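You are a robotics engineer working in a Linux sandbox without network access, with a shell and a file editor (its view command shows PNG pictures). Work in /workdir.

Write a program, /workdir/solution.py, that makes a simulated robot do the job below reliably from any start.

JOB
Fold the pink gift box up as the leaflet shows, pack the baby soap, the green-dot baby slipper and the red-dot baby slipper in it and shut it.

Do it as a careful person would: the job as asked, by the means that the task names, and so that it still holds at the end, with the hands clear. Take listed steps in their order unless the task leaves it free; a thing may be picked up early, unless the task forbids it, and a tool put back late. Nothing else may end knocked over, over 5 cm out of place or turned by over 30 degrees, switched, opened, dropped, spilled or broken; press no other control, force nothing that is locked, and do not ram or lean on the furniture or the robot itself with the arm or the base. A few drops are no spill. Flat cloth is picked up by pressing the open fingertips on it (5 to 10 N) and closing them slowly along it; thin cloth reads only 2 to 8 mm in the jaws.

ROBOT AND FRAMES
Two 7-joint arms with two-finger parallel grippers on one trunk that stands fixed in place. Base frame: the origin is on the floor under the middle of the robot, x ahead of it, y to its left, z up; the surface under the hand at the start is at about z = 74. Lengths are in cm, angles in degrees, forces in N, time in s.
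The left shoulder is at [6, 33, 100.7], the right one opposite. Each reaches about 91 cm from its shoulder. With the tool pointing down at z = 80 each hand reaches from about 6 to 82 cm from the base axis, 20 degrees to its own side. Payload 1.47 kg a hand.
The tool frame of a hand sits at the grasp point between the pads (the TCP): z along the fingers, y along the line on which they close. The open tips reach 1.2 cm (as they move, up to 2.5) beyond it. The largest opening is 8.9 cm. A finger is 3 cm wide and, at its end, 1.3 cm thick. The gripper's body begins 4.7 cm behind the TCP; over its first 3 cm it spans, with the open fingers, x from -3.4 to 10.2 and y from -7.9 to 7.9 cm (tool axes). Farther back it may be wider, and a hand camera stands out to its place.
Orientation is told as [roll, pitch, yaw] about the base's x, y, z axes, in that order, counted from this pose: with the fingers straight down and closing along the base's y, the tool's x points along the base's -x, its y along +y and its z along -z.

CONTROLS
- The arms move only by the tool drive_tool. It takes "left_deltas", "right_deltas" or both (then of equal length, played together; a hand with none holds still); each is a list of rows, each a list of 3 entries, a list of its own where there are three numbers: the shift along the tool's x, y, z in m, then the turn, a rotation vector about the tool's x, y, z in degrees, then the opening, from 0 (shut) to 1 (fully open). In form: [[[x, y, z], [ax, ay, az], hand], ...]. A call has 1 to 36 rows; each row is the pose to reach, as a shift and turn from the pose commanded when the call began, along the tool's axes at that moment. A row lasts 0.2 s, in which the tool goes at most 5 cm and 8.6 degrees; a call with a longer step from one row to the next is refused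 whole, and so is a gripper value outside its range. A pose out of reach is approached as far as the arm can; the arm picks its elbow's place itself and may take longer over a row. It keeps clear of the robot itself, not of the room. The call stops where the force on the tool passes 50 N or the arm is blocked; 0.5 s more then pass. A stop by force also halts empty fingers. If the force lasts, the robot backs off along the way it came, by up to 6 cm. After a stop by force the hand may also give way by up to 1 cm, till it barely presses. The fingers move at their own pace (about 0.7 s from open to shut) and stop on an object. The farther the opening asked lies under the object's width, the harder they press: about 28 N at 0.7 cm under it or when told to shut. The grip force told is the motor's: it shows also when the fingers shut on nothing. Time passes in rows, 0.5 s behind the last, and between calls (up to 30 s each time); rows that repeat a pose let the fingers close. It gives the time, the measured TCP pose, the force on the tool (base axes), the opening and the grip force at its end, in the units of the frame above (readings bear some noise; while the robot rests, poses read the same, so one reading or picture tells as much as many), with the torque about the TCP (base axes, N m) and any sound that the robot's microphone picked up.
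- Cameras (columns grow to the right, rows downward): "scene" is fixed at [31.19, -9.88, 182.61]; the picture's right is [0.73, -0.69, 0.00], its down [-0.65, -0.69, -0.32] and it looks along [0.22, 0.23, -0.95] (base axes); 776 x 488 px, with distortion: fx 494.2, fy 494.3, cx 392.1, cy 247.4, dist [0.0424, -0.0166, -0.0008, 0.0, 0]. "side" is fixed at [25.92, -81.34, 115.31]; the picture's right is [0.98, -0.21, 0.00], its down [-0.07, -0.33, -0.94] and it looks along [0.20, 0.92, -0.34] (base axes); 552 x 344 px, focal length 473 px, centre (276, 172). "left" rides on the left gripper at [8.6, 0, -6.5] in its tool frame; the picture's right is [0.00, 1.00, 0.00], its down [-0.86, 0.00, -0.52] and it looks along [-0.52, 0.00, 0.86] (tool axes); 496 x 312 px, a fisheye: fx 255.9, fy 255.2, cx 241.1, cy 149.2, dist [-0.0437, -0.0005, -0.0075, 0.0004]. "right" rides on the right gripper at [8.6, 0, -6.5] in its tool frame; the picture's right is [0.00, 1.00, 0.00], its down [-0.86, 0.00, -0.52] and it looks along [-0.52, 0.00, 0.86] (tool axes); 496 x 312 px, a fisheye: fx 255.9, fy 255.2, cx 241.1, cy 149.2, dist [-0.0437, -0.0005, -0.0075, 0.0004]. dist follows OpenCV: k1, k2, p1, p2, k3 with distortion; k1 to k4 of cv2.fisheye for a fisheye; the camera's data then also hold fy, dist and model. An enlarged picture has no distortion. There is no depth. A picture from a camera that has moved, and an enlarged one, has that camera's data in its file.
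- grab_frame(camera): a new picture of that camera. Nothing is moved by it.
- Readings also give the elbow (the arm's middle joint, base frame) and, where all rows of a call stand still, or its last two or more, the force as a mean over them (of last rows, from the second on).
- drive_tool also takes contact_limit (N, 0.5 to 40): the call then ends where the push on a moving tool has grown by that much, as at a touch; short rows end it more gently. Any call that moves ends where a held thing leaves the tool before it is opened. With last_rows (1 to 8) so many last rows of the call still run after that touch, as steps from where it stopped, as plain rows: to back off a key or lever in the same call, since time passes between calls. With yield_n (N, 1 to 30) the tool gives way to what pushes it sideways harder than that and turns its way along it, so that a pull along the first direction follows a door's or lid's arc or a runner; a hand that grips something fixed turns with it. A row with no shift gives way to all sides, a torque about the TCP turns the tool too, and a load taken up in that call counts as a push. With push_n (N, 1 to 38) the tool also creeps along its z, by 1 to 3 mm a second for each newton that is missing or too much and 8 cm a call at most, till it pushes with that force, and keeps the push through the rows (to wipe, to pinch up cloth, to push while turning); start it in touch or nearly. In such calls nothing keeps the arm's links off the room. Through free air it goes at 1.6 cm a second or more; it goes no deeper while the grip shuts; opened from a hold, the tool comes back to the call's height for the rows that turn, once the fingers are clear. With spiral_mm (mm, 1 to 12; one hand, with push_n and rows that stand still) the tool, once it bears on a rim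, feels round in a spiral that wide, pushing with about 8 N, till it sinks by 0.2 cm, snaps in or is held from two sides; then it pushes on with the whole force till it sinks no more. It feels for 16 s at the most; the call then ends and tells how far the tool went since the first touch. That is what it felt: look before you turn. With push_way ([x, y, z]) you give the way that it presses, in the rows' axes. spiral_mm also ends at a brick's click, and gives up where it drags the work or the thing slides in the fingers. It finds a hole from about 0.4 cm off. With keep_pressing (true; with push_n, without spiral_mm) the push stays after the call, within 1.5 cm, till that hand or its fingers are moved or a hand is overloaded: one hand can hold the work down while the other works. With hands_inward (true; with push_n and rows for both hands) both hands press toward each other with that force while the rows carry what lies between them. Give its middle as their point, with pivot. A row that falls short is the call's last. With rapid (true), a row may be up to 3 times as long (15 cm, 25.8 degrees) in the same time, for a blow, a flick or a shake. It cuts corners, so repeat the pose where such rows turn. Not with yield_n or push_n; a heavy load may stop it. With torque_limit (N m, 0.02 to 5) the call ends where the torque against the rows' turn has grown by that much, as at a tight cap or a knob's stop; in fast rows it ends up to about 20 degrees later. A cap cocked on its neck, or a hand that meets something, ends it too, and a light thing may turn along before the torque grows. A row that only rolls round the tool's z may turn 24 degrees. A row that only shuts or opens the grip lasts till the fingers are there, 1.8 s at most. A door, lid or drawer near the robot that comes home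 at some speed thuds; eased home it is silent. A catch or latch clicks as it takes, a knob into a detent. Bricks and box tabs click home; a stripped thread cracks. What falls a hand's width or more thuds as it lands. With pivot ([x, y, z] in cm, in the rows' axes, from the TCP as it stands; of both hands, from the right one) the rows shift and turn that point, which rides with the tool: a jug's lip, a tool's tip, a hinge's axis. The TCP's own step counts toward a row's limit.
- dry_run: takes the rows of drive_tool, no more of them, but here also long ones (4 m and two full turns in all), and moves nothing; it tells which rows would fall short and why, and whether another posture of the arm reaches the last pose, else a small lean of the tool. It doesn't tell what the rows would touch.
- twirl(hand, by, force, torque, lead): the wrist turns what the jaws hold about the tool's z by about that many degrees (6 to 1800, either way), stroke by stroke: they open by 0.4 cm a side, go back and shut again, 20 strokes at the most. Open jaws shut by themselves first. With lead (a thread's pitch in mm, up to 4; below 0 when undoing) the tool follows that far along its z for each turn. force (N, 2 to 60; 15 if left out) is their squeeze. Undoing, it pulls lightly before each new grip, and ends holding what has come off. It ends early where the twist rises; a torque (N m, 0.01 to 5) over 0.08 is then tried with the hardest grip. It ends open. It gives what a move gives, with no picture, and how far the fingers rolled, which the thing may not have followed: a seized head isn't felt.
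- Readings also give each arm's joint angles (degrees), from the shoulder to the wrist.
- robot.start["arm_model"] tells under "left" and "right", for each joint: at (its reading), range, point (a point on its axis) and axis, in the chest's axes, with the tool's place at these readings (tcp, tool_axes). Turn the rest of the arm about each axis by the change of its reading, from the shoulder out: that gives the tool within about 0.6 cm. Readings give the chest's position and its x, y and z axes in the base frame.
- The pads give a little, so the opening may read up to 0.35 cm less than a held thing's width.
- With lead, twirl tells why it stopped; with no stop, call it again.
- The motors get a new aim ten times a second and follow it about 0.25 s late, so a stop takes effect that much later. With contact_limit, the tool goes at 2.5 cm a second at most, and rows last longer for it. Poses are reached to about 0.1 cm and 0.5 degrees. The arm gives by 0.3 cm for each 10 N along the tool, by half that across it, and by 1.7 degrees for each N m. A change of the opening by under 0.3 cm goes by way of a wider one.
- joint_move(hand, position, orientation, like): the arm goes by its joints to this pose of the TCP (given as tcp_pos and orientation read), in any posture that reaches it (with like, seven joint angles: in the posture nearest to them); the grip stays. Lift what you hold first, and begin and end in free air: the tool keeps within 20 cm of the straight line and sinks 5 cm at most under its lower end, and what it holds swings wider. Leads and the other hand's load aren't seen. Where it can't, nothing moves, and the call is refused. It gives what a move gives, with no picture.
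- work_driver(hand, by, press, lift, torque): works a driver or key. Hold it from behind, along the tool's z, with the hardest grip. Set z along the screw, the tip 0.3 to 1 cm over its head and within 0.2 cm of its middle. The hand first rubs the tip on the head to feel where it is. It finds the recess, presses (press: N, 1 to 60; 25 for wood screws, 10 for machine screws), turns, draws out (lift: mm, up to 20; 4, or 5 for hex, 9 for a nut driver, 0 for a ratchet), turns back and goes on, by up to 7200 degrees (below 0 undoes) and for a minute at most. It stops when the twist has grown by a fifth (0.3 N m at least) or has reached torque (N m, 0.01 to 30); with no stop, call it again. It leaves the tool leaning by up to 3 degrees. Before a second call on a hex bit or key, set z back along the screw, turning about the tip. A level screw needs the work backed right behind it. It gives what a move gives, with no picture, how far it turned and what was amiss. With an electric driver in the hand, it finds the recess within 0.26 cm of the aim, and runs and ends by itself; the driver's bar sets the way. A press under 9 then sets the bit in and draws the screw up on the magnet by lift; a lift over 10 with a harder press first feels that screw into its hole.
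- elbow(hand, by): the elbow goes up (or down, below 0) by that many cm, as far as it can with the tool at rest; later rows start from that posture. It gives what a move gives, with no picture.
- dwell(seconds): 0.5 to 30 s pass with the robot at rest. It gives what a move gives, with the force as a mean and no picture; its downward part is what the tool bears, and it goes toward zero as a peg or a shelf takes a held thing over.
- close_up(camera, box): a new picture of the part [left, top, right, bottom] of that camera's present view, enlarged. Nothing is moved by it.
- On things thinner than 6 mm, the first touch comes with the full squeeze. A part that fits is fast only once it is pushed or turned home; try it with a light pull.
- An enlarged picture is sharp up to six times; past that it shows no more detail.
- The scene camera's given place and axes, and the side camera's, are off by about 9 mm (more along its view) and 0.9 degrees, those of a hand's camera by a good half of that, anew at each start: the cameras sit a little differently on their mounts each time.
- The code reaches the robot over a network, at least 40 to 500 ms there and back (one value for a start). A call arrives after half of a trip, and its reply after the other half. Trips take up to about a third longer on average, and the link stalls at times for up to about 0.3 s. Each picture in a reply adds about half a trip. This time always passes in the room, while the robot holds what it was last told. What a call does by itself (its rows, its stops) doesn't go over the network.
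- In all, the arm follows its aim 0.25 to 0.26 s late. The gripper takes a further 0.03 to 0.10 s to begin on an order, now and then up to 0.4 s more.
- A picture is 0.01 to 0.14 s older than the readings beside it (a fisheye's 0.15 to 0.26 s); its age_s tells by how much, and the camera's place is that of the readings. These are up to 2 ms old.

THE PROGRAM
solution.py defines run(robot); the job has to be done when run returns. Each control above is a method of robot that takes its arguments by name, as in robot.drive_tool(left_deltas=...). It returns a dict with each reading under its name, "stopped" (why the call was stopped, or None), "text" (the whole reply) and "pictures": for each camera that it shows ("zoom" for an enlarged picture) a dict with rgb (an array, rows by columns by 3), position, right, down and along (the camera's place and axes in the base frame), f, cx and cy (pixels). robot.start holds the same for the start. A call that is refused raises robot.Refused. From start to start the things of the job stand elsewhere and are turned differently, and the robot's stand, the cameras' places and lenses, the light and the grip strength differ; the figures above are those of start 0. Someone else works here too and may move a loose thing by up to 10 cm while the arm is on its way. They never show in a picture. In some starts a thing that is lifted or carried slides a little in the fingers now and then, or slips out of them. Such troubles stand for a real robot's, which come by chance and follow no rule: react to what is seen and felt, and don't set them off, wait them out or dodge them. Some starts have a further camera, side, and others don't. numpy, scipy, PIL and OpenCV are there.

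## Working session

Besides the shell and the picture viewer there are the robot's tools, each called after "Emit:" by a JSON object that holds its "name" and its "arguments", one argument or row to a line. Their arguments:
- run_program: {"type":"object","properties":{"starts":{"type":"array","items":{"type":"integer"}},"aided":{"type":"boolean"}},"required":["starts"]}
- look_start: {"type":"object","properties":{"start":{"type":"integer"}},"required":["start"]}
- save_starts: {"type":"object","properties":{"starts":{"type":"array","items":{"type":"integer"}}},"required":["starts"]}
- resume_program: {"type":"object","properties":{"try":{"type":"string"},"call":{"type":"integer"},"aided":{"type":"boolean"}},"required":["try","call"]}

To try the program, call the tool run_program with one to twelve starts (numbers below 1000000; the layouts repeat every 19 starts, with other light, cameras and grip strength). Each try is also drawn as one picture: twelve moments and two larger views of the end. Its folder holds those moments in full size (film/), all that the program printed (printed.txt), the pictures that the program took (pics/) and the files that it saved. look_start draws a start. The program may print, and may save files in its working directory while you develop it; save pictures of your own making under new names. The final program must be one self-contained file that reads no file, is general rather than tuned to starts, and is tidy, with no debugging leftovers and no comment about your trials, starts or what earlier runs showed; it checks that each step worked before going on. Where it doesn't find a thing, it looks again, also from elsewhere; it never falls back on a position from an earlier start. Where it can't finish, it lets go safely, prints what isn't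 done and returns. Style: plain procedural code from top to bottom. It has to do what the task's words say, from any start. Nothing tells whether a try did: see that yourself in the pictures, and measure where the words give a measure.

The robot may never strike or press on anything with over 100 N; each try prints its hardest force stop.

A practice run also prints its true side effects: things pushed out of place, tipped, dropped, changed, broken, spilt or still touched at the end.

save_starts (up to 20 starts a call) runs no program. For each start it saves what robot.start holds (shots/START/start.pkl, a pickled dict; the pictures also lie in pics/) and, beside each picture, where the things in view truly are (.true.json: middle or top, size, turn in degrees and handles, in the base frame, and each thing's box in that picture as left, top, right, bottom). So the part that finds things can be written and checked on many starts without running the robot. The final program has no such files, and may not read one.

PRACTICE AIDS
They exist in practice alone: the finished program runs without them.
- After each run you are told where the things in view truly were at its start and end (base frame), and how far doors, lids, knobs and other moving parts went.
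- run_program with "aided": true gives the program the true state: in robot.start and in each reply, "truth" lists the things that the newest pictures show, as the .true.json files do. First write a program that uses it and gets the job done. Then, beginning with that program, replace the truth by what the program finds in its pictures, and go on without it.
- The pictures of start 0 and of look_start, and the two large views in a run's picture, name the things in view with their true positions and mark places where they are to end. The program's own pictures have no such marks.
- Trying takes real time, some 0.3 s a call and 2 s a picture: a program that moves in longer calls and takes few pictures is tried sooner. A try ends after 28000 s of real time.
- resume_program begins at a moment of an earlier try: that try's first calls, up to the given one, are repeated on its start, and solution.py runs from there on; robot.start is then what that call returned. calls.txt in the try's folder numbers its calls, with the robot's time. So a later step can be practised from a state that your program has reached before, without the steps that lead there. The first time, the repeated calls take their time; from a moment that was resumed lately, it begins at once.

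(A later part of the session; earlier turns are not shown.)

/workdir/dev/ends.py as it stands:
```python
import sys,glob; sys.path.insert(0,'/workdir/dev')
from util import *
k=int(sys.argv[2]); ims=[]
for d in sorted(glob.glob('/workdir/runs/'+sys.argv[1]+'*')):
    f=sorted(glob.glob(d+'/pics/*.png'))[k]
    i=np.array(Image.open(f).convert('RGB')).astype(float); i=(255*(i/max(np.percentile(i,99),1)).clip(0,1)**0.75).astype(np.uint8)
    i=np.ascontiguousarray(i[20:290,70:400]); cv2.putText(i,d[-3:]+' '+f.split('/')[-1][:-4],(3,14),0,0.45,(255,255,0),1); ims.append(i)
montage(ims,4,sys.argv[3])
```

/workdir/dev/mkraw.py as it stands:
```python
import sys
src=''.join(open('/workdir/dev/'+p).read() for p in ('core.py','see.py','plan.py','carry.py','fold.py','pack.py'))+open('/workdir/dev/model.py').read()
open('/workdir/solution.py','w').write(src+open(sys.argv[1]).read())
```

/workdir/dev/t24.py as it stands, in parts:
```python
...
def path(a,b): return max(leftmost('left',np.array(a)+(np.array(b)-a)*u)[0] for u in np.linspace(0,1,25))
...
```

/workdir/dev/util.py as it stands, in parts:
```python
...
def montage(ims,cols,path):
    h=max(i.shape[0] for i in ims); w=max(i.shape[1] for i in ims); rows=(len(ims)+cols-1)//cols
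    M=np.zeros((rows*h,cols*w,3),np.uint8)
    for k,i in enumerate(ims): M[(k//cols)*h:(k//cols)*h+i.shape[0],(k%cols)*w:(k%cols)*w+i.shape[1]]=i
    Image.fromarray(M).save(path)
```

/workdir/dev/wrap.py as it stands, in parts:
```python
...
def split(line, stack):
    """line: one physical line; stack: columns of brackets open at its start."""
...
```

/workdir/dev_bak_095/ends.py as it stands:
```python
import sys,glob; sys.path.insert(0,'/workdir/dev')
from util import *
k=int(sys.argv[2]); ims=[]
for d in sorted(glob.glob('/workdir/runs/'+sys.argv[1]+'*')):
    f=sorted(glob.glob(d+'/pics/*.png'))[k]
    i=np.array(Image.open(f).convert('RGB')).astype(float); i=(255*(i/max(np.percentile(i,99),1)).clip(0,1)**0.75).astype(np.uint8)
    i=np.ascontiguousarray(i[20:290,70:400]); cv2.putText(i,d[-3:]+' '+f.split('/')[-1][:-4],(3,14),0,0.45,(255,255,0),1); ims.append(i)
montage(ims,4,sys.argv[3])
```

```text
truly, at the end (base frame, cm): pink gift box middle [48.1, 1.5, 74.1], turned -89.0 degrees; baby soap middle [48.4, 1.6, 75.5], turned 1.0 degrees; pink gift box inside top [48.5, 1.5, 74.3], turned -89.0 degrees; green-dot baby slipper middle [48.3, 7.0, 75.9], turned -90.0 degrees; red-dot baby slipper middle [48.5, -4.2, 75.9], turned -88.0 degrees; pink gift box left wall top middle [47.9, 12.0, 80.2], turned to 90.9 degrees (shut 90.0, open 0.0); pink gift box right wall top middle [48.3, -9.1, 80.2], turned to 94.8 degrees (shut 90.0, open 0.0); pink gift box left outer wall middle [47.9, 12.3, 77.2], turned to 89.6 degrees (shut 90.0, open 0.0); pink gift box left front ear middle [44.5, 11.9, 77.1], turned to 89.5 degrees (shut 90.0, open 0.0); pink gift box left lid wing middle [47.9, 11.2, 77.8], turned to 89.0 degrees (shut 90.0, open 0.0); pink gift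 box left inner wall middle [47.9, 11.6, 77.2], turned to 88.4 degrees (shut 90.0, open 0.0); pink gift box left back ear middle [51.3, 12.0, 77.0], turned to 89.6 degrees (shut 90.0, open 0.0); pink gift box right outer wall middle [48.3, -9.4, 77.2], turned to 89.6 degrees (shut 90.0, open 0.0); pink gift box right front ear middle [44.8, -9.1, 77.1], turned to 89.5 degrees (shut 90.0, open 0.0); pink gift box right lid wing middle [48.3, -8.3, 77.8], turned to 88.0 degrees (shut 90.0, open 0.0); pink gift box right inner wall middle [48.3, -8.7, 77.2], turned to 85.4 degrees (shut 90.0, open 0.0)
truly, parts that move: pink gift box right back ear turns from 90 (shut) to 0 (open) degrees: 0 at the start, -25.7 to 144.8 on the way, 89.5 at the end; pink gift box right outer wall turns from 90 (shut) to 0 (open) degrees: 0 at the start, 0 to 90.4 on the way, 89.6 at the end; pink gift box right wall top turns from 90 (shut) to 0 (open) degrees: 0 at the start, -0.1 to 98.9 on the way, 94.8 at the end; pink gift box right inner wall turns from 90 (shut) to 0 (open) degrees: 0 at the start, 0 to 109.7 on the way, 85.4 at the end; pink gift box right lid wing turns from 90 (shut) to 0 (open) degrees: 0 at the start, -0.4 to 138 on the way, 88 at the end; pink gift box back wall turns from 90 (shut) to 0 (open) degrees: -0 at the start, -0 to 147 on the way, 91.2 at the end; pink gift box right front ear turns from 90 (shut) to 0 (open) degrees: -0 at the start, -16.8 to 146.7 on the way, 89.5 at the end; pink gift box left inner wall turns from 90 (shut) to 0 (open) degrees: 0 at the start, 0 to 110 on the way, 88.4 at the end
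The box is folded, packed and shut.

start 242: the program ran to its end; ended at 799 s after 379 calls; force stops 0; side effects: none; picture: runs/101_start242/film.png
truly, at the start (base frame, cm): pink gift box middle [39.4, -2.3, 74.1], turned -71.0 degrees; baby soap middle [56.5, 31.5, 75.2], turned 170.0 degrees; pink gift box inside top [39.8, -2.1, 74.3], turned -71.0 degrees; green-dot baby slipper middle [44.3, 35.3, 75.6], turned 72.0 degrees; red-dot baby slipper middle [39.9, -29.5, 75.6], turned -112.0 degrees; pink gift box right outer wall middle [44.0, -15.4, 74.1], turned to 0.0 degrees (shut 90.0, open 0.0); pink gift box right wall top middle [45.1, -18.6, 74.1], turned to 0.0 degrees (shut 90.0, open 0.0); pink gift box right back ear middle [52.4, -11.7, 74.1], turned to 0.0 degrees (shut 90.0, open 0.0); pink gift box right inner wall middle [46.3, -21.7, 74.1], turned to 0.0 degrees (shut 90.0, open 0.0); pink gift box right front ear middle [35.2, -17.8, 74.1], turned to -0.0 degrees (shut 90.0, open 0.0); pink gift box left lid wing middle [52.8, 15.1, 74.1], turned to 0.0 degrees (shut 90.0, open 0.0); pink gift box left back ear middle [43.6, 13.2, 74.1], turned to 0.0 degrees (shut 90.0, open 0.0); pink gift box back wall middle [48.1, 0.8, 74.1], turned to -0.0 degrees (shut 90.0, open 0.0); pink gift box front wall middle [30.8, -5.3, 74.1], turned to 0.0 degrees (shut 90.0, open 0.0); pink gift box left inner wall middle [32.6, 17.2, 74.1], turned to 0.0 degrees (shut 90.0, open 0.0); pink gift box right lid wing middle [60.7, -7.5, 74.1], turned to 0.0 degrees (shut 90.0, open 0.0)
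truly, at the end (base frame, cm): pink gift box middle [48.4, 0.9, 74.1], turned -88.0 degrees; baby soap middle [48.5, 0.9, 75.5], turned 2.0 degrees; pink gift box inside top [48.8, 0.9, 74.3], turned -88.0 degrees; green-dot baby slipper middle [48.5, 6.6, 75.9], turned -87.0 degrees; red-dot baby slipper middle [48.9, -4.9, 75.9], turned 91.0 degrees; pink gift box left wall top middle [48.2, 11.4, 80.3], turned to 89.1 degrees (shut 90.0, open 0.0); pink gift box right wall top middle [48.7, -9.6, 80.2], turned to 91.2 degrees (shut 90.0, open 0.0); pink gift box left outer wall middle [48.1, 11.8, 77.2], turned to 89.5 degrees (shut 90.0, open 0.0); pink gift box left front ear middle [44.7, 11.3, 77.1], turned to 89.5 degrees (shut 90.0, open 0.0); pink gift box left lid wing middle [48.2, 10.7, 77.8], turned to 89.0 degrees (shut 90.0, open 0.0); pink gift box left inner wall middle [48.2, 11.1, 77.3], turned to 90.2 degrees (shut 90.0, open 0.0); pink gift box right front ear middle [45.3, -9.7, 77.1], turned to 89.5 degrees (shut 90.0, open 0.0); pink gift box right outer wall middle [48.7, -9.9, 77.2], turned to 89.6 degrees (shut 90.0, open 0.0); pink gift box left back ear middle [51.5, 11.5, 77.0], turned to 89.6 degrees (shut 90.0, open 0.0); pink gift box right lid wing middle [48.7, -8.8, 77.8], turned to 89.0 degrees (shut 90.0, open 0.0); pink gift box right inner wall middle [48.7, -9.2, 77.2], turned to 88.1 degrees (shut 90.0, open 0.0)
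truly, parts that move: pink gift box right outer wall turns from 90 (shut) to 0 (open) degrees: 0 at the start, -0.1 to 90.4 on the way, 89.6 at the end; pink gift box right wall top turns from 90 (shut) to 0 (open) degrees: 0 at the start, 0 to 98.9 on the way, 91.2 at the end; pink gift box right back ear turns from 90 (shut) to 0 (open) degrees: 0 at the start, -27.1 to 142 on the way, 89.6 at the end; pink gift box right inner wall turns from 90 (shut) to 0 (open) degrees: 0 at the start, 0 to 109.5 on the way, 88.1 at the end; pink gift box right front ear turns from 90 (shut) to 0 (open) degrees: -0 at the start, -21.2 to 142.1 on the way, 89.5 at the end; pink gift box left lid wing turns from 90 (shut) to 0 (open) degrees: 0 at the start, -0.4 to 146.6 on the way, 89 at the end; pink gift box left back ear turns from 90 (shut) to 0 (open) degrees: 0 at the start, -27.1 to 138.1 on the way, 89.6 at the end; pink gift box back wall turns from 90 (shut) to 0 (open) degrees: -0 at the start, -0 to 147.4 on the way, 91.2 at the end
The box is folded, packed and shut.

start 243: the program ran to its end; ended at 893 s after 408 calls; force stops 0; side effects: none; picture: runs/101_start243/film.png
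truly, at the start (base frame, cm): pink gift box middle [52.7, -2.0, 74.1], turned -142.0 degrees; baby soap middle [62.8, 23.4, 75.2], turned 124.0 degrees; pink gift box inside top [53.0, -2.3, 74.3], turned -142.0 degrees; green-dot baby slipper middle [46.1, 31.7, 75.6], turned 139.0 degrees; red-dot baby slipper middle [42.0, -31.0, 75.6], turned -82.0 degrees; pink gift box right wall top middle [39.1, -12.5, 74.1], turned to 0.0 degrees (shut 90.0, open 0.0); pink gift box right outer wall middle [41.7, -10.5, 74.1], turned to 0.0 degrees (shut 90.0, open 0.0); pink gift box right inner wall middle [36.4, -14.6, 74.1], turned to 0.0 degrees (shut 90.0, open 0.0); pink gift box right front ear middle [36.7, -2.9, 74.1], turned to -0.0 degrees (shut 90.0, open 0.0); pink gift box front wall middle [47.1, 5.3, 74.1], turned to 0.0 degrees (shut 90.0, open 0.0); pink gift box left front ear middle [57.7, 13.3, 74.1], turned to -0.0 degrees (shut 90.0, open 0.0); pink gift box right back ear middle [47.8, -17.2, 74.1], turned to 0.0 degrees (shut 90.0, open 0.0); pink gift box back wall middle [58.4, -9.3, 74.1], turned to -0.0 degrees (shut 90.0, open 0.0); pink gift box right lid wing middle [54.5, -23.8, 74.1], turned to 0.0 degrees (shut 90.0, open 0.0); pink gift box left outer wall middle [63.7, 6.5, 74.1], turned to 0.0 degrees (shut 90.0, open 0.0); pink gift box left wall top middle [66.4, 8.6, 74.1], turned to 0.0 degrees (shut 90.0, open 0.0)
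truly, at the end (base frame, cm): pink gift box middle [47.9, 0.8, 74.1], turned -85.0 degrees; baby soap middle [48.0, 0.3, 75.5], turned 4.0 degrees; pink gift box inside top [48.3, 0.8, 74.3], turned -85.0 degrees; green-dot baby slipper middle [47.8, 6.2, 75.9], turned -88.0 degrees; red-dot baby slipper middle [48.7, -5.2, 75.9], turned 95.0 degrees; pink gift box left wall top middle [47.0, 11.3, 80.3], turned to 87.8 degrees (shut 90.0, open 0.0); pink gift box right wall top middle [48.8, -9.7, 80.2], turned to 93.8 degrees (shut 90.0, open 0.0); pink gift box left outer wall middle [47.0, 11.6, 77.2], turned to 89.6 degrees (shut 90.0, open 0.0); pink gift box left front ear middle [43.6, 11.0, 77.1], turned to 89.5 degrees (shut 90.0, open 0.0); pink gift box left lid wing middle [47.1, 10.5, 77.8], turned to 89.0 degrees (shut 90.0, open 0.0); pink gift box left inner wall middle [47.1, 10.9, 77.3], turned to 91.5 degrees (shut 90.0, open 0.0); pink gift box right front ear middle [45.3, -10.0, 77.1], turned to 89.5 degrees (shut 90.0, open 0.0); pink gift box right outer wall middle [48.8, -10.0, 77.2], turned to 89.6 degrees (shut 90.0, open 0.0); pink gift box left back ear middle [50.4, 11.5, 77.0], turned to 89.5 degrees (shut 90.0, open 0.0); pink gift box right lid wing middle [48.7, -8.9, 77.8], turned to 89.0 degrees (shut 90.0, open 0.0); pink gift box right inner wall middle [48.7, -9.3, 77.2], turned to 85.5 degrees (shut 90.0, open 0.0)
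truly, parts that move: pink gift box right wall top turns from 90 (shut) to 0 (open) degrees: 0 at the start, 0 to 96.5 on the way, 93.8 at the end; pink gift box right outer wall turns from 90 (shut) to 0 (open) degrees: 0 at the start, 0 to 90.4 on the way, 89.6 at the end; pink gift box right inner wall turns from 90 (shut) to 0 (open) degrees: 0 at the start, 0 to 110 on the way, 85.5 at the end; pink gift box right front ear turns from 90 (shut) to 0 (open) degrees: -0 at the start, -15.9 to 142 on the way, 89.5 at the end; pink gift box front wall turns from 90 (shut) to 0 (open) degrees: 0 at the start, -3.2 to 143.5 on the way, 89.4 at the end; pink gift box left front ear turns from 90 (shut) to 0 (open) degrees: -0 at the start, -15.9 to 143.1 on the way, 89.5 at the end; pink gift box right back ear turns from 90 (shut) to 0 (open) degrees: 0 at the start, -25.1 to 139.2 on the way, 89.5 at the end; pink gift box back wall turns from 90 (shut) to 0 (open) degrees: -0 at the start, -0 to 146.8 on the way, 90.9 at the end
The box is folded, packed and shut.

start 244: the program ran to its end; ended at 891 s after 391 calls; force stops 0; side effects: none; picture: runs/101_start244/film.png
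truly, at the start (base frame, cm): pink gift box middle [46.3, -2.3, 74.1], turned -111.0 degrees; baby soap middle [49.5, 42.2, 75.2], turned 5.0 degrees; pink gift box inside top [46.7, -2.5, 74.3], turned -111.0 degrees; green-dot baby slipper middle [32.9, 21.3, 75.6], turned -153.0 degrees; red-dot baby slipper middle [47.6, -30.9, 75.6], turned -62.0 degrees; pink gift box left inner wall middle [53.8, 16.8, 74.1], turned to 0.0 degrees (shut 90.0, open 0.0); pink gift box left front ear middle [42.7, 13.3, 74.1], turned to -0.0 degrees (shut 90.0, open 0.0); pink gift box right outer wall middle [41.2, -15.3, 74.1], turned to 0.0 degrees (shut 90.0, open 0.0); pink gift box left wall top middle [52.6, 13.7, 74.1], turned to 0.0 degrees (shut 90.0, open 0.0); pink gift box right wall top middle [40.0, -18.4, 74.1], turned to 0.0 degrees (shut 90.0, open 0.0); pink gift box right back ear middle [49.9, -18.0, 74.1], turned to 0.0 degrees (shut 90.0, open 0.0); pink gift box right inner wall middle [38.8, -21.5, 74.1], turned to 0.0 degrees (shut 90.0, open 0.0); pink gift box left outer wall middle [51.4, 10.6, 74.1], turned to 0.0 degrees (shut 90.0, open 0.0); pink gift box right front ear middle [33.0, -11.3, 74.1], turned to -0.0 degrees (shut 90.0, open 0.0); pink gift box back wall middle [54.9, -5.7, 74.1], turned to -0.0 degrees (shut 90.0, open 0.0); pink gift box right lid wing middle [59.0, -20.2, 74.1], turned to 0.0 degrees (shut 90.0, open 0.0)
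truly, at the end (base frame, cm): pink gift box middle [47.2, 2.7, 74.1], turned -87.0 degrees; baby soap middle [47.1, 2.8, 75.5], turned -177.0 degrees; pink gift box inside top [47.6, 2.8, 74.3], turned -87.0 degrees; green-dot baby slipper middle [47.2, 8.7, 75.9], turned 93.0 degrees; red-dot baby slipper middle [47.7, -2.8, 75.9], turned 93.0 degrees; pink gift box left wall top middle [46.7, 13.2, 80.2], turned to 90.4 degrees (shut 90.0, open 0.0); pink gift box right wall top middle [47.7, -7.8, 80.2], turned to 94.8 degrees (shut 90.0, open 0.0); pink gift box left outer wall middle [46.6, 13.6, 77.2], turned to 89.5 degrees (shut 90.0, open 0.0); pink gift box left lid wing middle [46.7, 12.5, 77.8], turned to 89.0 degrees (shut 90.0, open 0.0); pink gift box left front ear middle [43.2, 13.1, 77.1], turned to 89.5 degrees (shut 90.0, open 0.0); pink gift box left inner wall middle [46.7, 12.9, 77.2], turned to 88.9 degrees (shut 90.0, open 0.0); pink gift box left back ear middle [50.0, 13.4, 77.0], turned to 89.6 degrees (shut 90.0, open 0.0); pink gift box right outer wall middle [47.7, -8.1, 77.2], turned to 89.6 degrees (shut 90.0, open 0.0); pink gift box right front ear middle [44.2, -7.9, 77.1], turned to 89.5 degrees (shut 90.0, open 0.0); pink gift box right lid wing middle [47.6, -7.0, 77.8], turned to 88.0 degrees (shut 90.0, open 0.0); pink gift box right inner wall middle [47.6, -7.4, 77.2], turned to 85.4 degrees (shut 90.0, open 0.0)
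truly, parts that move: pink gift box left inner wall turns from 90 (shut) to 0 (open) degrees: 0 at the start, 0 to 108.6 on the way, 88.9 at the end; pink gift box left front ear turns from 90 (shut) to 0 (open) degrees: -0 at the start, -14.9 to 144.5 on the way, 89.5 at the end; pink gift box right outer wall turns from 90 (shut) to 0 (open) degrees: 0 at the start, 0 to 90.4 on the way, 89.6 at the end; pink gift box left wall top turns from 90 (shut) to 0 (open) degrees: 0 at the start, -0.3 to 96.7 on the way, 90.4 at the end; pink gift box right wall top turns from 90 (shut) to 0 (open) degrees: 0 at the start, -0.1 to 98.2 on the way, 94.8 at the end; pink gift box right back ear turns from 90 (shut) to 0 (open) degrees: 0 at the start, -25.9 to 142.6 on the way, 89.5 at the end; pink gift box right inner wall turns from 90 (shut) to 0 (open) degrees: 0 at the start, 0 to 108.9 on the way, 85.4 at the end; pink gift box left outer wall turns from 90 (shut) to 0 (open) degrees: 0 at the start, -0.2 to 90.4 on the way, 89.5 at the end
The box is folded, packed and shut.

start 245: the program ran to its end; ended at 881 s after 411 calls; force stops 0; side effects: none; picture: runs/101_start245/film.png
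truly, at the start (base frame, cm): pink gift box middle [32.0, 5.4, 74.1], turned -106.0 degrees; baby soap middle [46.8, 47.9, 75.2], turned 76.0 degrees; pink gift box inside top [32.3, 5.3, 74.3], turned -106.0 degrees; green-dot baby slipper middle [51.1, 33.3, 75.6], turned -53.0 degrees; red-dot baby slipper middle [40.9, -23.2, 75.6], turned 56.0 degrees; pink gift box right lid wing middle [46.3, -11.2, 74.1], turned to 0.0 degrees (shut 90.0, open 0.0); pink gift box lid middle [49.5, 0.4, 74.1], turned to -0.0 degrees (shut 90.0, open 0.0); pink gift box right back ear middle [37.1, -9.8, 74.1], turned to 0.0 degrees (shut 90.0, open 0.0); pink gift box back wall middle [40.8, 2.8, 74.1], turned to -0.0 degrees (shut 90.0, open 0.0); pink gift box tuck flap middle [57.9, -2.0, 74.1], turned to -0.0 degrees (shut 90.0, open 0.0); pink gift box right outer wall middle [28.2, -8.0, 74.1], turned to 0.0 degrees (shut 90.0, open 0.0); pink gift box left lid wing middle [52.9, 11.8, 74.1], turned to 0.0 degrees (shut 90.0, open 0.0); pink gift box right wall top middle [27.2, -11.3, 74.1], turned to 0.0 degrees (shut 90.0, open 0.0); pink gift box right inner wall middle [26.3, -14.5, 74.1], turned to 0.0 degrees (shut 90.0, open 0.0); pink gift box left back ear middle [44.3, 15.6, 74.1], turned to 0.0 degrees (shut 90.0, open 0.0); pink gift box right front ear middle [19.6, -4.9, 74.1], turned to -0.0 degrees (shut 90.0, open 0.0)
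truly, at the end (base frame, cm): pink gift box middle [47.8, 10.8, 74.1], turned -87.0 degrees; baby soap middle [47.9, 10.7, 75.5], turned 3.0 degrees; pink gift box inside top [48.2, 10.8, 74.3], turned -87.0 degrees; green-dot baby slipper middle [47.9, 16.4, 75.9], turned 92.0 degrees; red-dot baby slipper middle [48.4, 5.3, 75.9], turned 92.0 degrees; pink gift box left wall top middle [47.4, 21.3, 80.2], turned to 93.3 degrees (shut 90.0, open 0.0); pink gift box right wall top middle [48.3, 0.3, 80.2], turned to 94.9 degrees (shut 90.0, open 0.0); pink gift box left outer wall middle [47.4, 21.6, 77.2], turned to 89.6 degrees (shut 90.0, open 0.0); pink gift box left front ear middle [43.9, 21.1, 77.1], turned to 89.5 degrees (shut 90.0, open 0.0); pink gift box left lid wing middle [47.4, 20.5, 77.8], turned to 89.0 degrees (shut 90.0, open 0.0); pink gift box left inner wall middle [47.4, 20.9, 77.2], turned to 86.0 degrees (shut 90.0, open 0.0); pink gift box right outer wall middle [48.3, -0.1, 77.2], turned to 89.6 degrees (shut 90.0, open 0.0); pink gift box right front ear middle [44.9, 0.1, 77.1], turned to 89.5 degrees (shut 90.0, open 0.0); pink gift box right lid wing middle [48.3, 1.0, 77.8], turned to 87.9 degrees (shut 90.0, open 0.0); pink gift box left back ear middle [50.7, 21.4, 77.0], turned to 89.6 degrees (shut 90.0, open 0.0); pink gift box right inner wall middle [48.3, 0.6, 77.2], turned to 85.4 degrees (shut 90.0, open 0.0)
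truly, parts that move: pink gift box right lid wing turns from 90 (shut) to 0 (open) degrees: 0 at the start, 0 to 140.5 on the way, 87.9 at the end; pink gift box lid turns from 90 (shut) to 0 (open) degrees: -0 at the start, -2.4 to 91 on the way, 91 at the end; pink gift box right back ear turns from 90 (shut) to 0 (open) degrees: 0 at the start, -24 to 140 on the way, 89.6 at the end; pink gift box back wall turns from 90 (shut) to 0 (open) degrees: -0 at the start, -0 to 146.4 on the way, 91.2 at the end; pink gift box tuck flap turns from 90 (shut) to 0 (open) degrees: -0 at the start, -0 to 113.9 on the way, 88.6 at the end; pink gift box right outer wall turns from 90 (shut) to 0 (open) degrees: 0 at the start, -0.1 to 90.4 on the way, 89.6 at the end; pink gift box left lid wing turns from 90 (shut) to 0 (open) degrees: 0 at the start, -0.2 to 148.3 on the way, 89 at the end; pink gift box right wall top turns from 90 (shut) to 0 (open) degrees: 0 at the start, -0.1 to 98.9 on the way, 94.9 at the end
The box is folded, packed and shut.

start 246: the program ran to its end; ended at 972 s after 413 calls; force stops 0; side effects: none; picture: runs/101_start246/film.png
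truly, at the start (base frame, cm): pink gift box middle [41.9, 11.7, 74.1], turned -77.0 degrees; baby soap middle [59.7, 35.9, 75.2], turned -25.0 degrees; pink gift box inside top [42.3, 11.8, 74.3], turned -77.0 degrees; green-dot baby slipper middle [47.3, 39.6, 75.6], turned -163.0 degrees; red-dot baby slipper middle [40.7, -23.5, 75.6], turned -109.0 degrees; pink gift box right wall top middle [45.8, -5.1, 74.1], turned to 0.0 degrees (shut 90.0, open 0.0); pink gift box right inner wall middle [46.6, -8.3, 74.1], turned to 0.0 degrees (shut 90.0, open 0.0); pink gift box right outer wall middle [45.1, -1.8, 74.1], turned to 0.0 degrees (shut 90.0, open 0.0); pink gift box right front ear middle [36.1, -3.2, 74.1], turned to -0.0 degrees (shut 90.0, open 0.0); pink gift box right back ear middle [53.8, 0.9, 74.1], turned to 0.0 degrees (shut 90.0, open 0.0); pink gift box left inner wall middle [37.2, 31.8, 74.1], turned to 0.0 degrees (shut 90.0, open 0.0); pink gift box left back ear middle [47.7, 26.7, 74.1], turned to 0.0 degrees (shut 90.0, open 0.0); pink gift box left wall top middle [37.9, 28.6, 74.1], turned to 0.0 degrees (shut 90.0, open 0.0); pink gift box left lid wing middle [57.0, 27.6, 74.1], turned to 0.0 degrees (shut 90.0, open 0.0); pink gift box right lid wing middle [62.5, 4.3, 74.1], turned to 0.0 degrees (shut 90.0, open 0.0); pink gift box left outer wall middle [38.7, 25.3, 74.1], turned to 0.0 degrees (shut 90.0, open 0.0)
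truly, at the end (base frame, cm): pink gift box middle [48.4, 10.9, 74.1], turned -90.0 degrees; baby soap middle [48.2, 11.0, 75.5], turned -180.0 degrees; pink gift box inside top [48.8, 10.9, 74.3], turned -90.0 degrees; green-dot baby slipper middle [48.7, 16.7, 75.9], turned 90.0 degrees; red-dot baby slipper middle [48.8, 5.2, 75.9], turned 89.0 degrees; pink gift box left wall top middle [48.4, 21.4, 80.3], turned to 86.2 degrees (shut 90.0, open 0.0); pink gift box right wall top middle [48.5, 0.4, 80.2], turned to 94.9 degrees (shut 90.0, open 0.0); pink gift box left outer wall middle [48.4, 21.8, 77.2], turned to 89.6 degrees (shut 90.0, open 0.0); pink gift box left lid wing middle [48.4, 20.6, 77.8], turned to 89.0 degrees (shut 90.0, open 0.0); pink gift box left front ear middle [44.9, 21.4, 77.1], turned to 89.5 degrees (shut 90.0, open 0.0); pink gift box left inner wall middle [48.4, 21.0, 77.3], turned to 93.1 degrees (shut 90.0, open 0.0); pink gift box left back ear middle [51.7, 21.4, 77.0], turned to 89.6 degrees (shut 90.0, open 0.0); pink gift box right outer wall middle [48.5, 0.1, 77.2], turned to 89.6 degrees (shut 90.0, open 0.0); pink gift box right front ear middle [45.0, 0.4, 77.1], turned to 89.5 degrees (shut 90.0, open 0.0); pink gift box right lid wing middle [48.5, 1.1, 77.8], turned to 87.9 degrees (shut 90.0, open 0.0); pink gift box right inner wall middle [48.5, 0.7, 77.2], turned to 85.5 degrees (shut 90.0, open 0.0)
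truly, parts that move: pink gift box right wall top turns from 90 (shut) to 0 (open) degrees: 0 at the start, -0.2 to 98.6 on the way, 94.9 at the end; pink gift box right inner wall turns from 90 (shut) to 0 (open) degrees: 0 at the start, 0 to 109.5 on the way, 85.5 at the end; pink gift box right outer wall turns from 90 (shut) to 0 (open) degrees: 0 at the start, 0 to 90.4 on the way, 89.6 at the end; pink gift box right front ear turns from 90 (shut) to 0 (open) degrees: -0 at the start, -19.6 to 140.8 on the way, 89.5 at the end; pink gift box right back ear turns from 90 (shut) to 0 (open) degrees: 0 at the start, -26.1 to 138.5 on the way, 89.6 at the end; pink gift box left inner wall turns from 90 (shut) to 0 (open) degrees: 0 at the start, 0 to 108.7 on the way, 93.1 at the end; pink gift box left back ear turns from 90 (shut) to 0 (open) degrees: 0 at the start, -26.1 to 142.6 on the way, 89.6 at the end; pink gift box left wall top turns from 90 (shut) to 0 (open) degrees: 0 at the start, -0.3 to 99.5 on the way, 86.2 at the end
The box is folded, packed and shut.

start 247: the program ran to its end; ended at 915 s after 410 calls; force stops 0; side effects: none; picture: runs/101_start247/film.png
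truly, at the start (base frame, cm): pink gift box middle [57.2, 3.2, 74.1], turned -174.0 degrees; baby soap middle [55.0, 37.4, 75.2], turned 138.0 degrees; pink gift box inside top [57.2, 2.8, 74.3], turned -174.0 degrees; green-dot baby slipper middle [41.8, 34.3, 75.6], turned 129.0 degrees; red-dot baby slipper middle [39.9, -26.6, 75.6], turned -101.0 degrees; pink gift box right front ear middle [43.1, 10.9, 74.1], turned to -0.0 degrees (shut 90.0, open 0.0); pink gift box front wall middle [56.3, 12.3, 74.1], turned to 0.0 degrees (shut 90.0, open 0.0); pink gift box right back ear middle [44.9, -7.2, 74.1], turned to 0.0 degrees (shut 90.0, open 0.0); pink gift box right inner wall middle [36.7, 1.1, 74.1], turned to 0.0 degrees (shut 90.0, open 0.0); pink gift box right lid wing middle [47.1, -16.3, 74.1], turned to 0.0 degrees (shut 90.0, open 0.0); pink gift box right wall top middle [40.0, 1.5, 74.1], turned to 0.0 degrees (shut 90.0, open 0.0); pink gift box right outer wall middle [43.4, 1.8, 74.1], turned to 0.0 degrees (shut 90.0, open 0.0); pink gift box left front ear middle [69.5, 13.5, 74.1], turned to -0.0 degrees (shut 90.0, open 0.0); pink gift box back wall middle [58.1, -6.0, 74.1], turned to -0.0 degrees (shut 90.0, open 0.0); pink gift box lid middle [59.0, -15.0, 74.1], turned to -0.0 degrees (shut 90.0, open 0.0); pink gift box tuck flap middle [59.8, -23.6, 74.1], turned to -0.0 degrees (shut 90.0, open 0.0)
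truly, at the end (base frame, cm): pink gift box middle [48.4, 6.8, 74.1], turned -87.0 degrees; baby soap middle [48.7, 7.0, 75.5], turned 2.0 degrees; pink gift box inside top [48.8, 6.8, 74.3], turned -87.0 degrees; green-dot baby slipper middle [48.5, 12.5, 75.9], turned -89.0 degrees; red-dot baby slipper middle [49.0, 1.4, 75.9], turned 93.0 degrees; pink gift box left wall top middle [47.9, 17.3, 80.2], turned to 92.4 degrees (shut 90.0, open 0.0); pink gift box right wall top middle [49.0, -3.7, 80.2], turned to 94.8 degrees (shut 90.0, open 0.0); pink gift box left outer wall middle [47.9, 17.6, 77.2], turned to 89.6 degrees (shut 90.0, open 0.0); pink gift box left front ear middle [44.5, 17.1, 77.1], turned to 89.5 degrees (shut 90.0, open 0.0); pink gift box left lid wing middle [48.0, 16.5, 77.8], turned to 89.0 degrees (shut 90.0, open 0.0); pink gift box left inner wall middle [47.9, 16.9, 77.2], turned to 86.9 degrees (shut 90.0, open 0.0); pink gift box left back ear middle [51.3, 17.5, 77.0], turned to 89.6 degrees (shut 90.0, open 0.0); pink gift box right front ear middle [45.5, -3.9, 77.1], turned to 89.5 degrees (shut 90.0, open 0.0); pink gift box right outer wall middle [49.0, -4.0, 77.2], turned to 89.6 degrees (shut 90.0, open 0.0); pink gift box right lid wing middle [48.9, -3.0, 77.8], turned to 88.1 degrees (shut 90.0, open 0.0); pink gift box right inner wall middle [48.9, -3.4, 77.2], turned to 85.4 degrees (shut 90.0, open 0.0)
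truly, parts that move: pink gift box right front ear turns from 90 (shut) to 0 (open) degrees: -0 at the start, -14.6 to 141.4 on the way, 89.5 at the end; pink gift box front wall turns from 90 (shut) to 0 (open) degrees: 0 at the start, -3.9 to 143.2 on the way, 89.1 at the end; pink gift box right back ear turns from 90 (shut) to 0 (open) degrees: 0 at the start, -26.8 to 141.5 on the way, 89.5 at the end; pink gift box right inner wall turns from 90 (shut) to 0 (open) degrees: 0 at the start, 0 to 108.8 on the way, 85.4 at the end; pink gift box right lid wing turns from 90 (shut) to 0 (open) degrees: 0 at the start, -0.2 to 140.2 on the way, 88.1 at the end; pink gift box right wall top turns from 90 (shut) to 0 (open) degrees: 0 at the start, 0 to 98.7 on the way, 94.8 at the end; pink gift box right outer wall turns from 90 (shut) to 0 (open) degrees: 0 at the start, 0 to 90.4 on the way, 89.6 at the end; pink gift box left front ear turns from 90 (shut) to 0 (open) degrees: -0 at the start, -14.6 to 144.5 on the way, 89.5 at the end
The box is folded, packed and shut.
```

```bash
cd /workdir; cp solution.py solution_tested_101.py; python3 dev/ends.py 101 -1 v.png; python3 dev/ends.py 101 -2 v2.png; for d in runs/101_*; do cmp -s $d/solution.py solution.py || echo differs $d; done; grep -H . runs/101_*/printed.txt | grep -v "folded, packed"; grep -n "open(\|pickle\|truth\|start [0-9]" solution.py
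```

```text
runs/101_start237/printed.txt:Trying again, as the left hand was stopped: stopped in row 1 (left hand): the held thing left the tool; the commanded pose is now the measured one.
```

View /workdir/v.png

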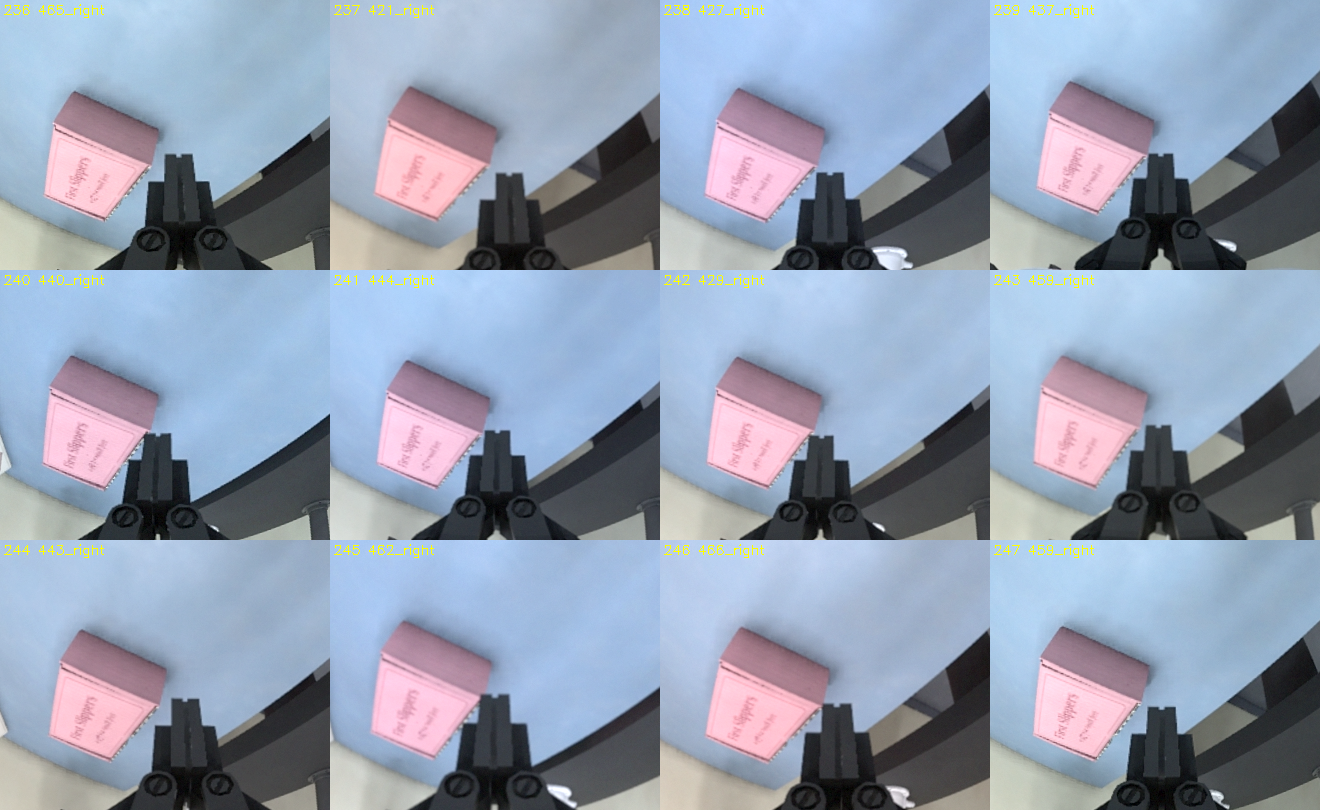

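View /workdir/v2.png

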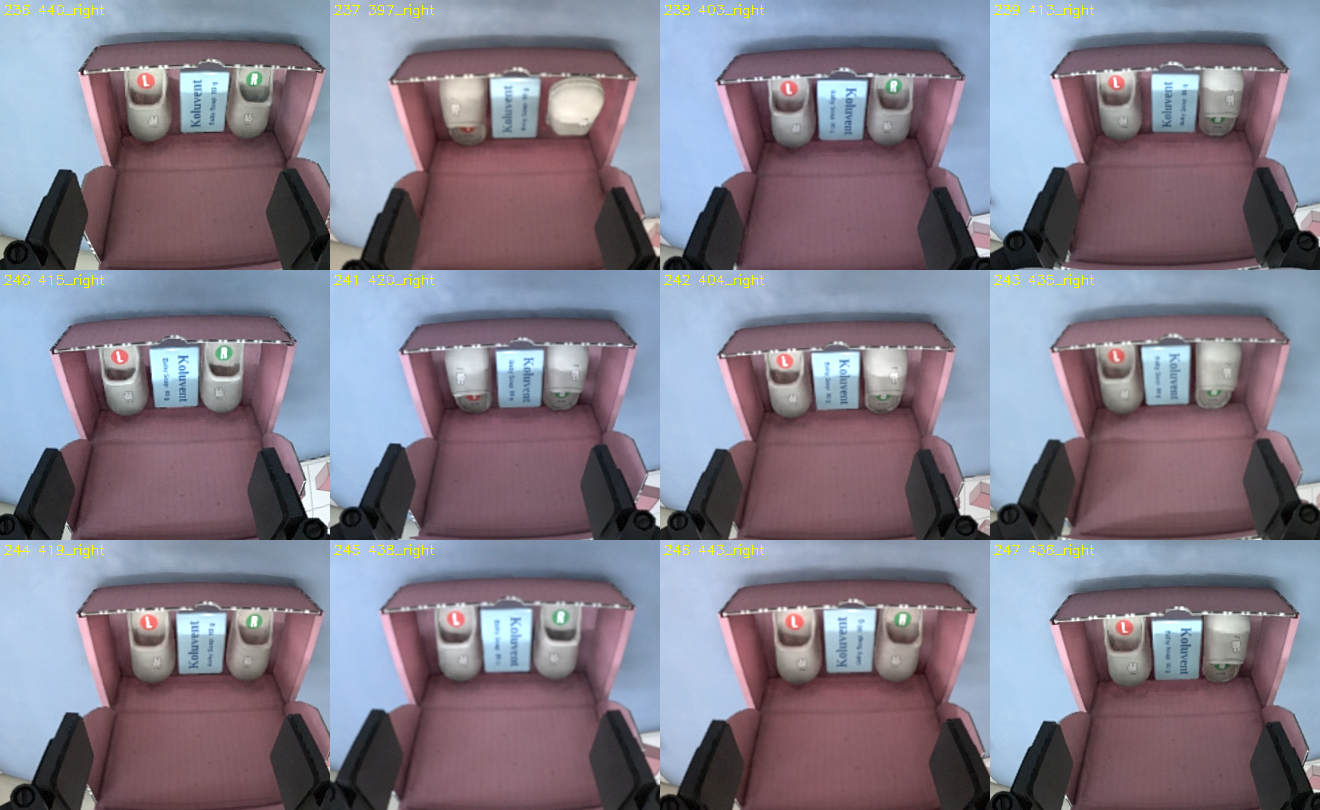

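```bash
cd /workdir; ls runs/101_start237/pics/*.png | xargs -n1 basename | tr '\n' ' '; python3 - <<'EOF'
import sys,glob; sys.path.insert(0,'/workdir/dev')
from util import *
fs=[f for f in sorted(glob.glob('/workdir/runs/101_start237/pics/*.png'))][-12:]
ims=[]
for f in fs:
    i=np.array(Image.open(f).convert('RGB')).astype(float); i=(255*(i/np.percentile(i,99)).clip(0,1)**0.75).astype(np.uint8); i=cv2.resize(i,(446,281),interpolation=cv2.INTER_AREA); cv2.putText(i,f.split('/')[-1][:-4],(3,12),0,0.4,(255,255,0),1); ims.append(i)
montage(ims,3,'/workdir/v.png')
EOF
awk '$1>=262 && $1<=312' runs/101_start237/calls.txt | tr '\n' ';'
```

```text
000_left.png 000_right.png 000_scene.png 000_side.png 008_left.png 011_right.png 016_left.png 018_right.png 023_left.png 025_right.png 032_left.png 034_right.png 049_left.png 051_right.png 058_left.png 060_right.png 072_left.png 074_right.png 084_right.png 279_left.png 283_left.png 293_left.png 300_left.png 307_left.png 311_left.png 324_left.png 331_right.png 335_right.png 346_right.png 352_right.png 397_right.png 421_right.png 262 591.8 s joint_move;263 592.9 s dwell;264 593.0 s grab_frame;265 595.6 s joint_move;266 596.8 s drive_tool;267 597.9 s dwell;268 598.0 s grab_frame;269 599.1 s drive_tool;270 601.1 s drive_tool;271 603.6 s drive_tool;272 605.2 s drive_tool;273 607.4 s drive_tool;274 608.2 s drive_tool;275 610.3 s drive_tool;276 611.5 s drive_tool;277 613.0 s drive_tool;278 614.2 s drive_tool;279 615.3 s dwell;280 615.4 s grab_frame;281 617.9 s drive_tool;282 618.9 s drive_tool;283 623.1 s joint_move;284 624.5 s drive_tool;285 626.5 s joint_move;286 627.6 s dwell;287 627.7 s grab_frame;288 629.7 s joint_move;289 631.0 s drive_tool;290 632.1 s dwell;291 632.2 s grab_frame;292 633.4 s drive_tool;293 635.4 s drive_tool;294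 638.2 s drive_tool;295 639.9 s drive_tool;296 644.8 s drive_tool;297 645.6 s drive_tool;298 647.6 s drive_tool;299 648.4 s drive_tool;300 649.5 s dwell;301 649.6 s grab_frame;302 651.2 s drive_tool;303 654.2 s drive_tool;304 656.2 s drive_tool;305 657.6 s drive_tool;306 658.7 s dwell;307 658.8 s grab_frame;308 661.4 s drive_tool;309 662.5 s drive_tool;310 666.6 s joint_move;311 668.0 s drive_tool;312 671.4 s drive_tool;
```

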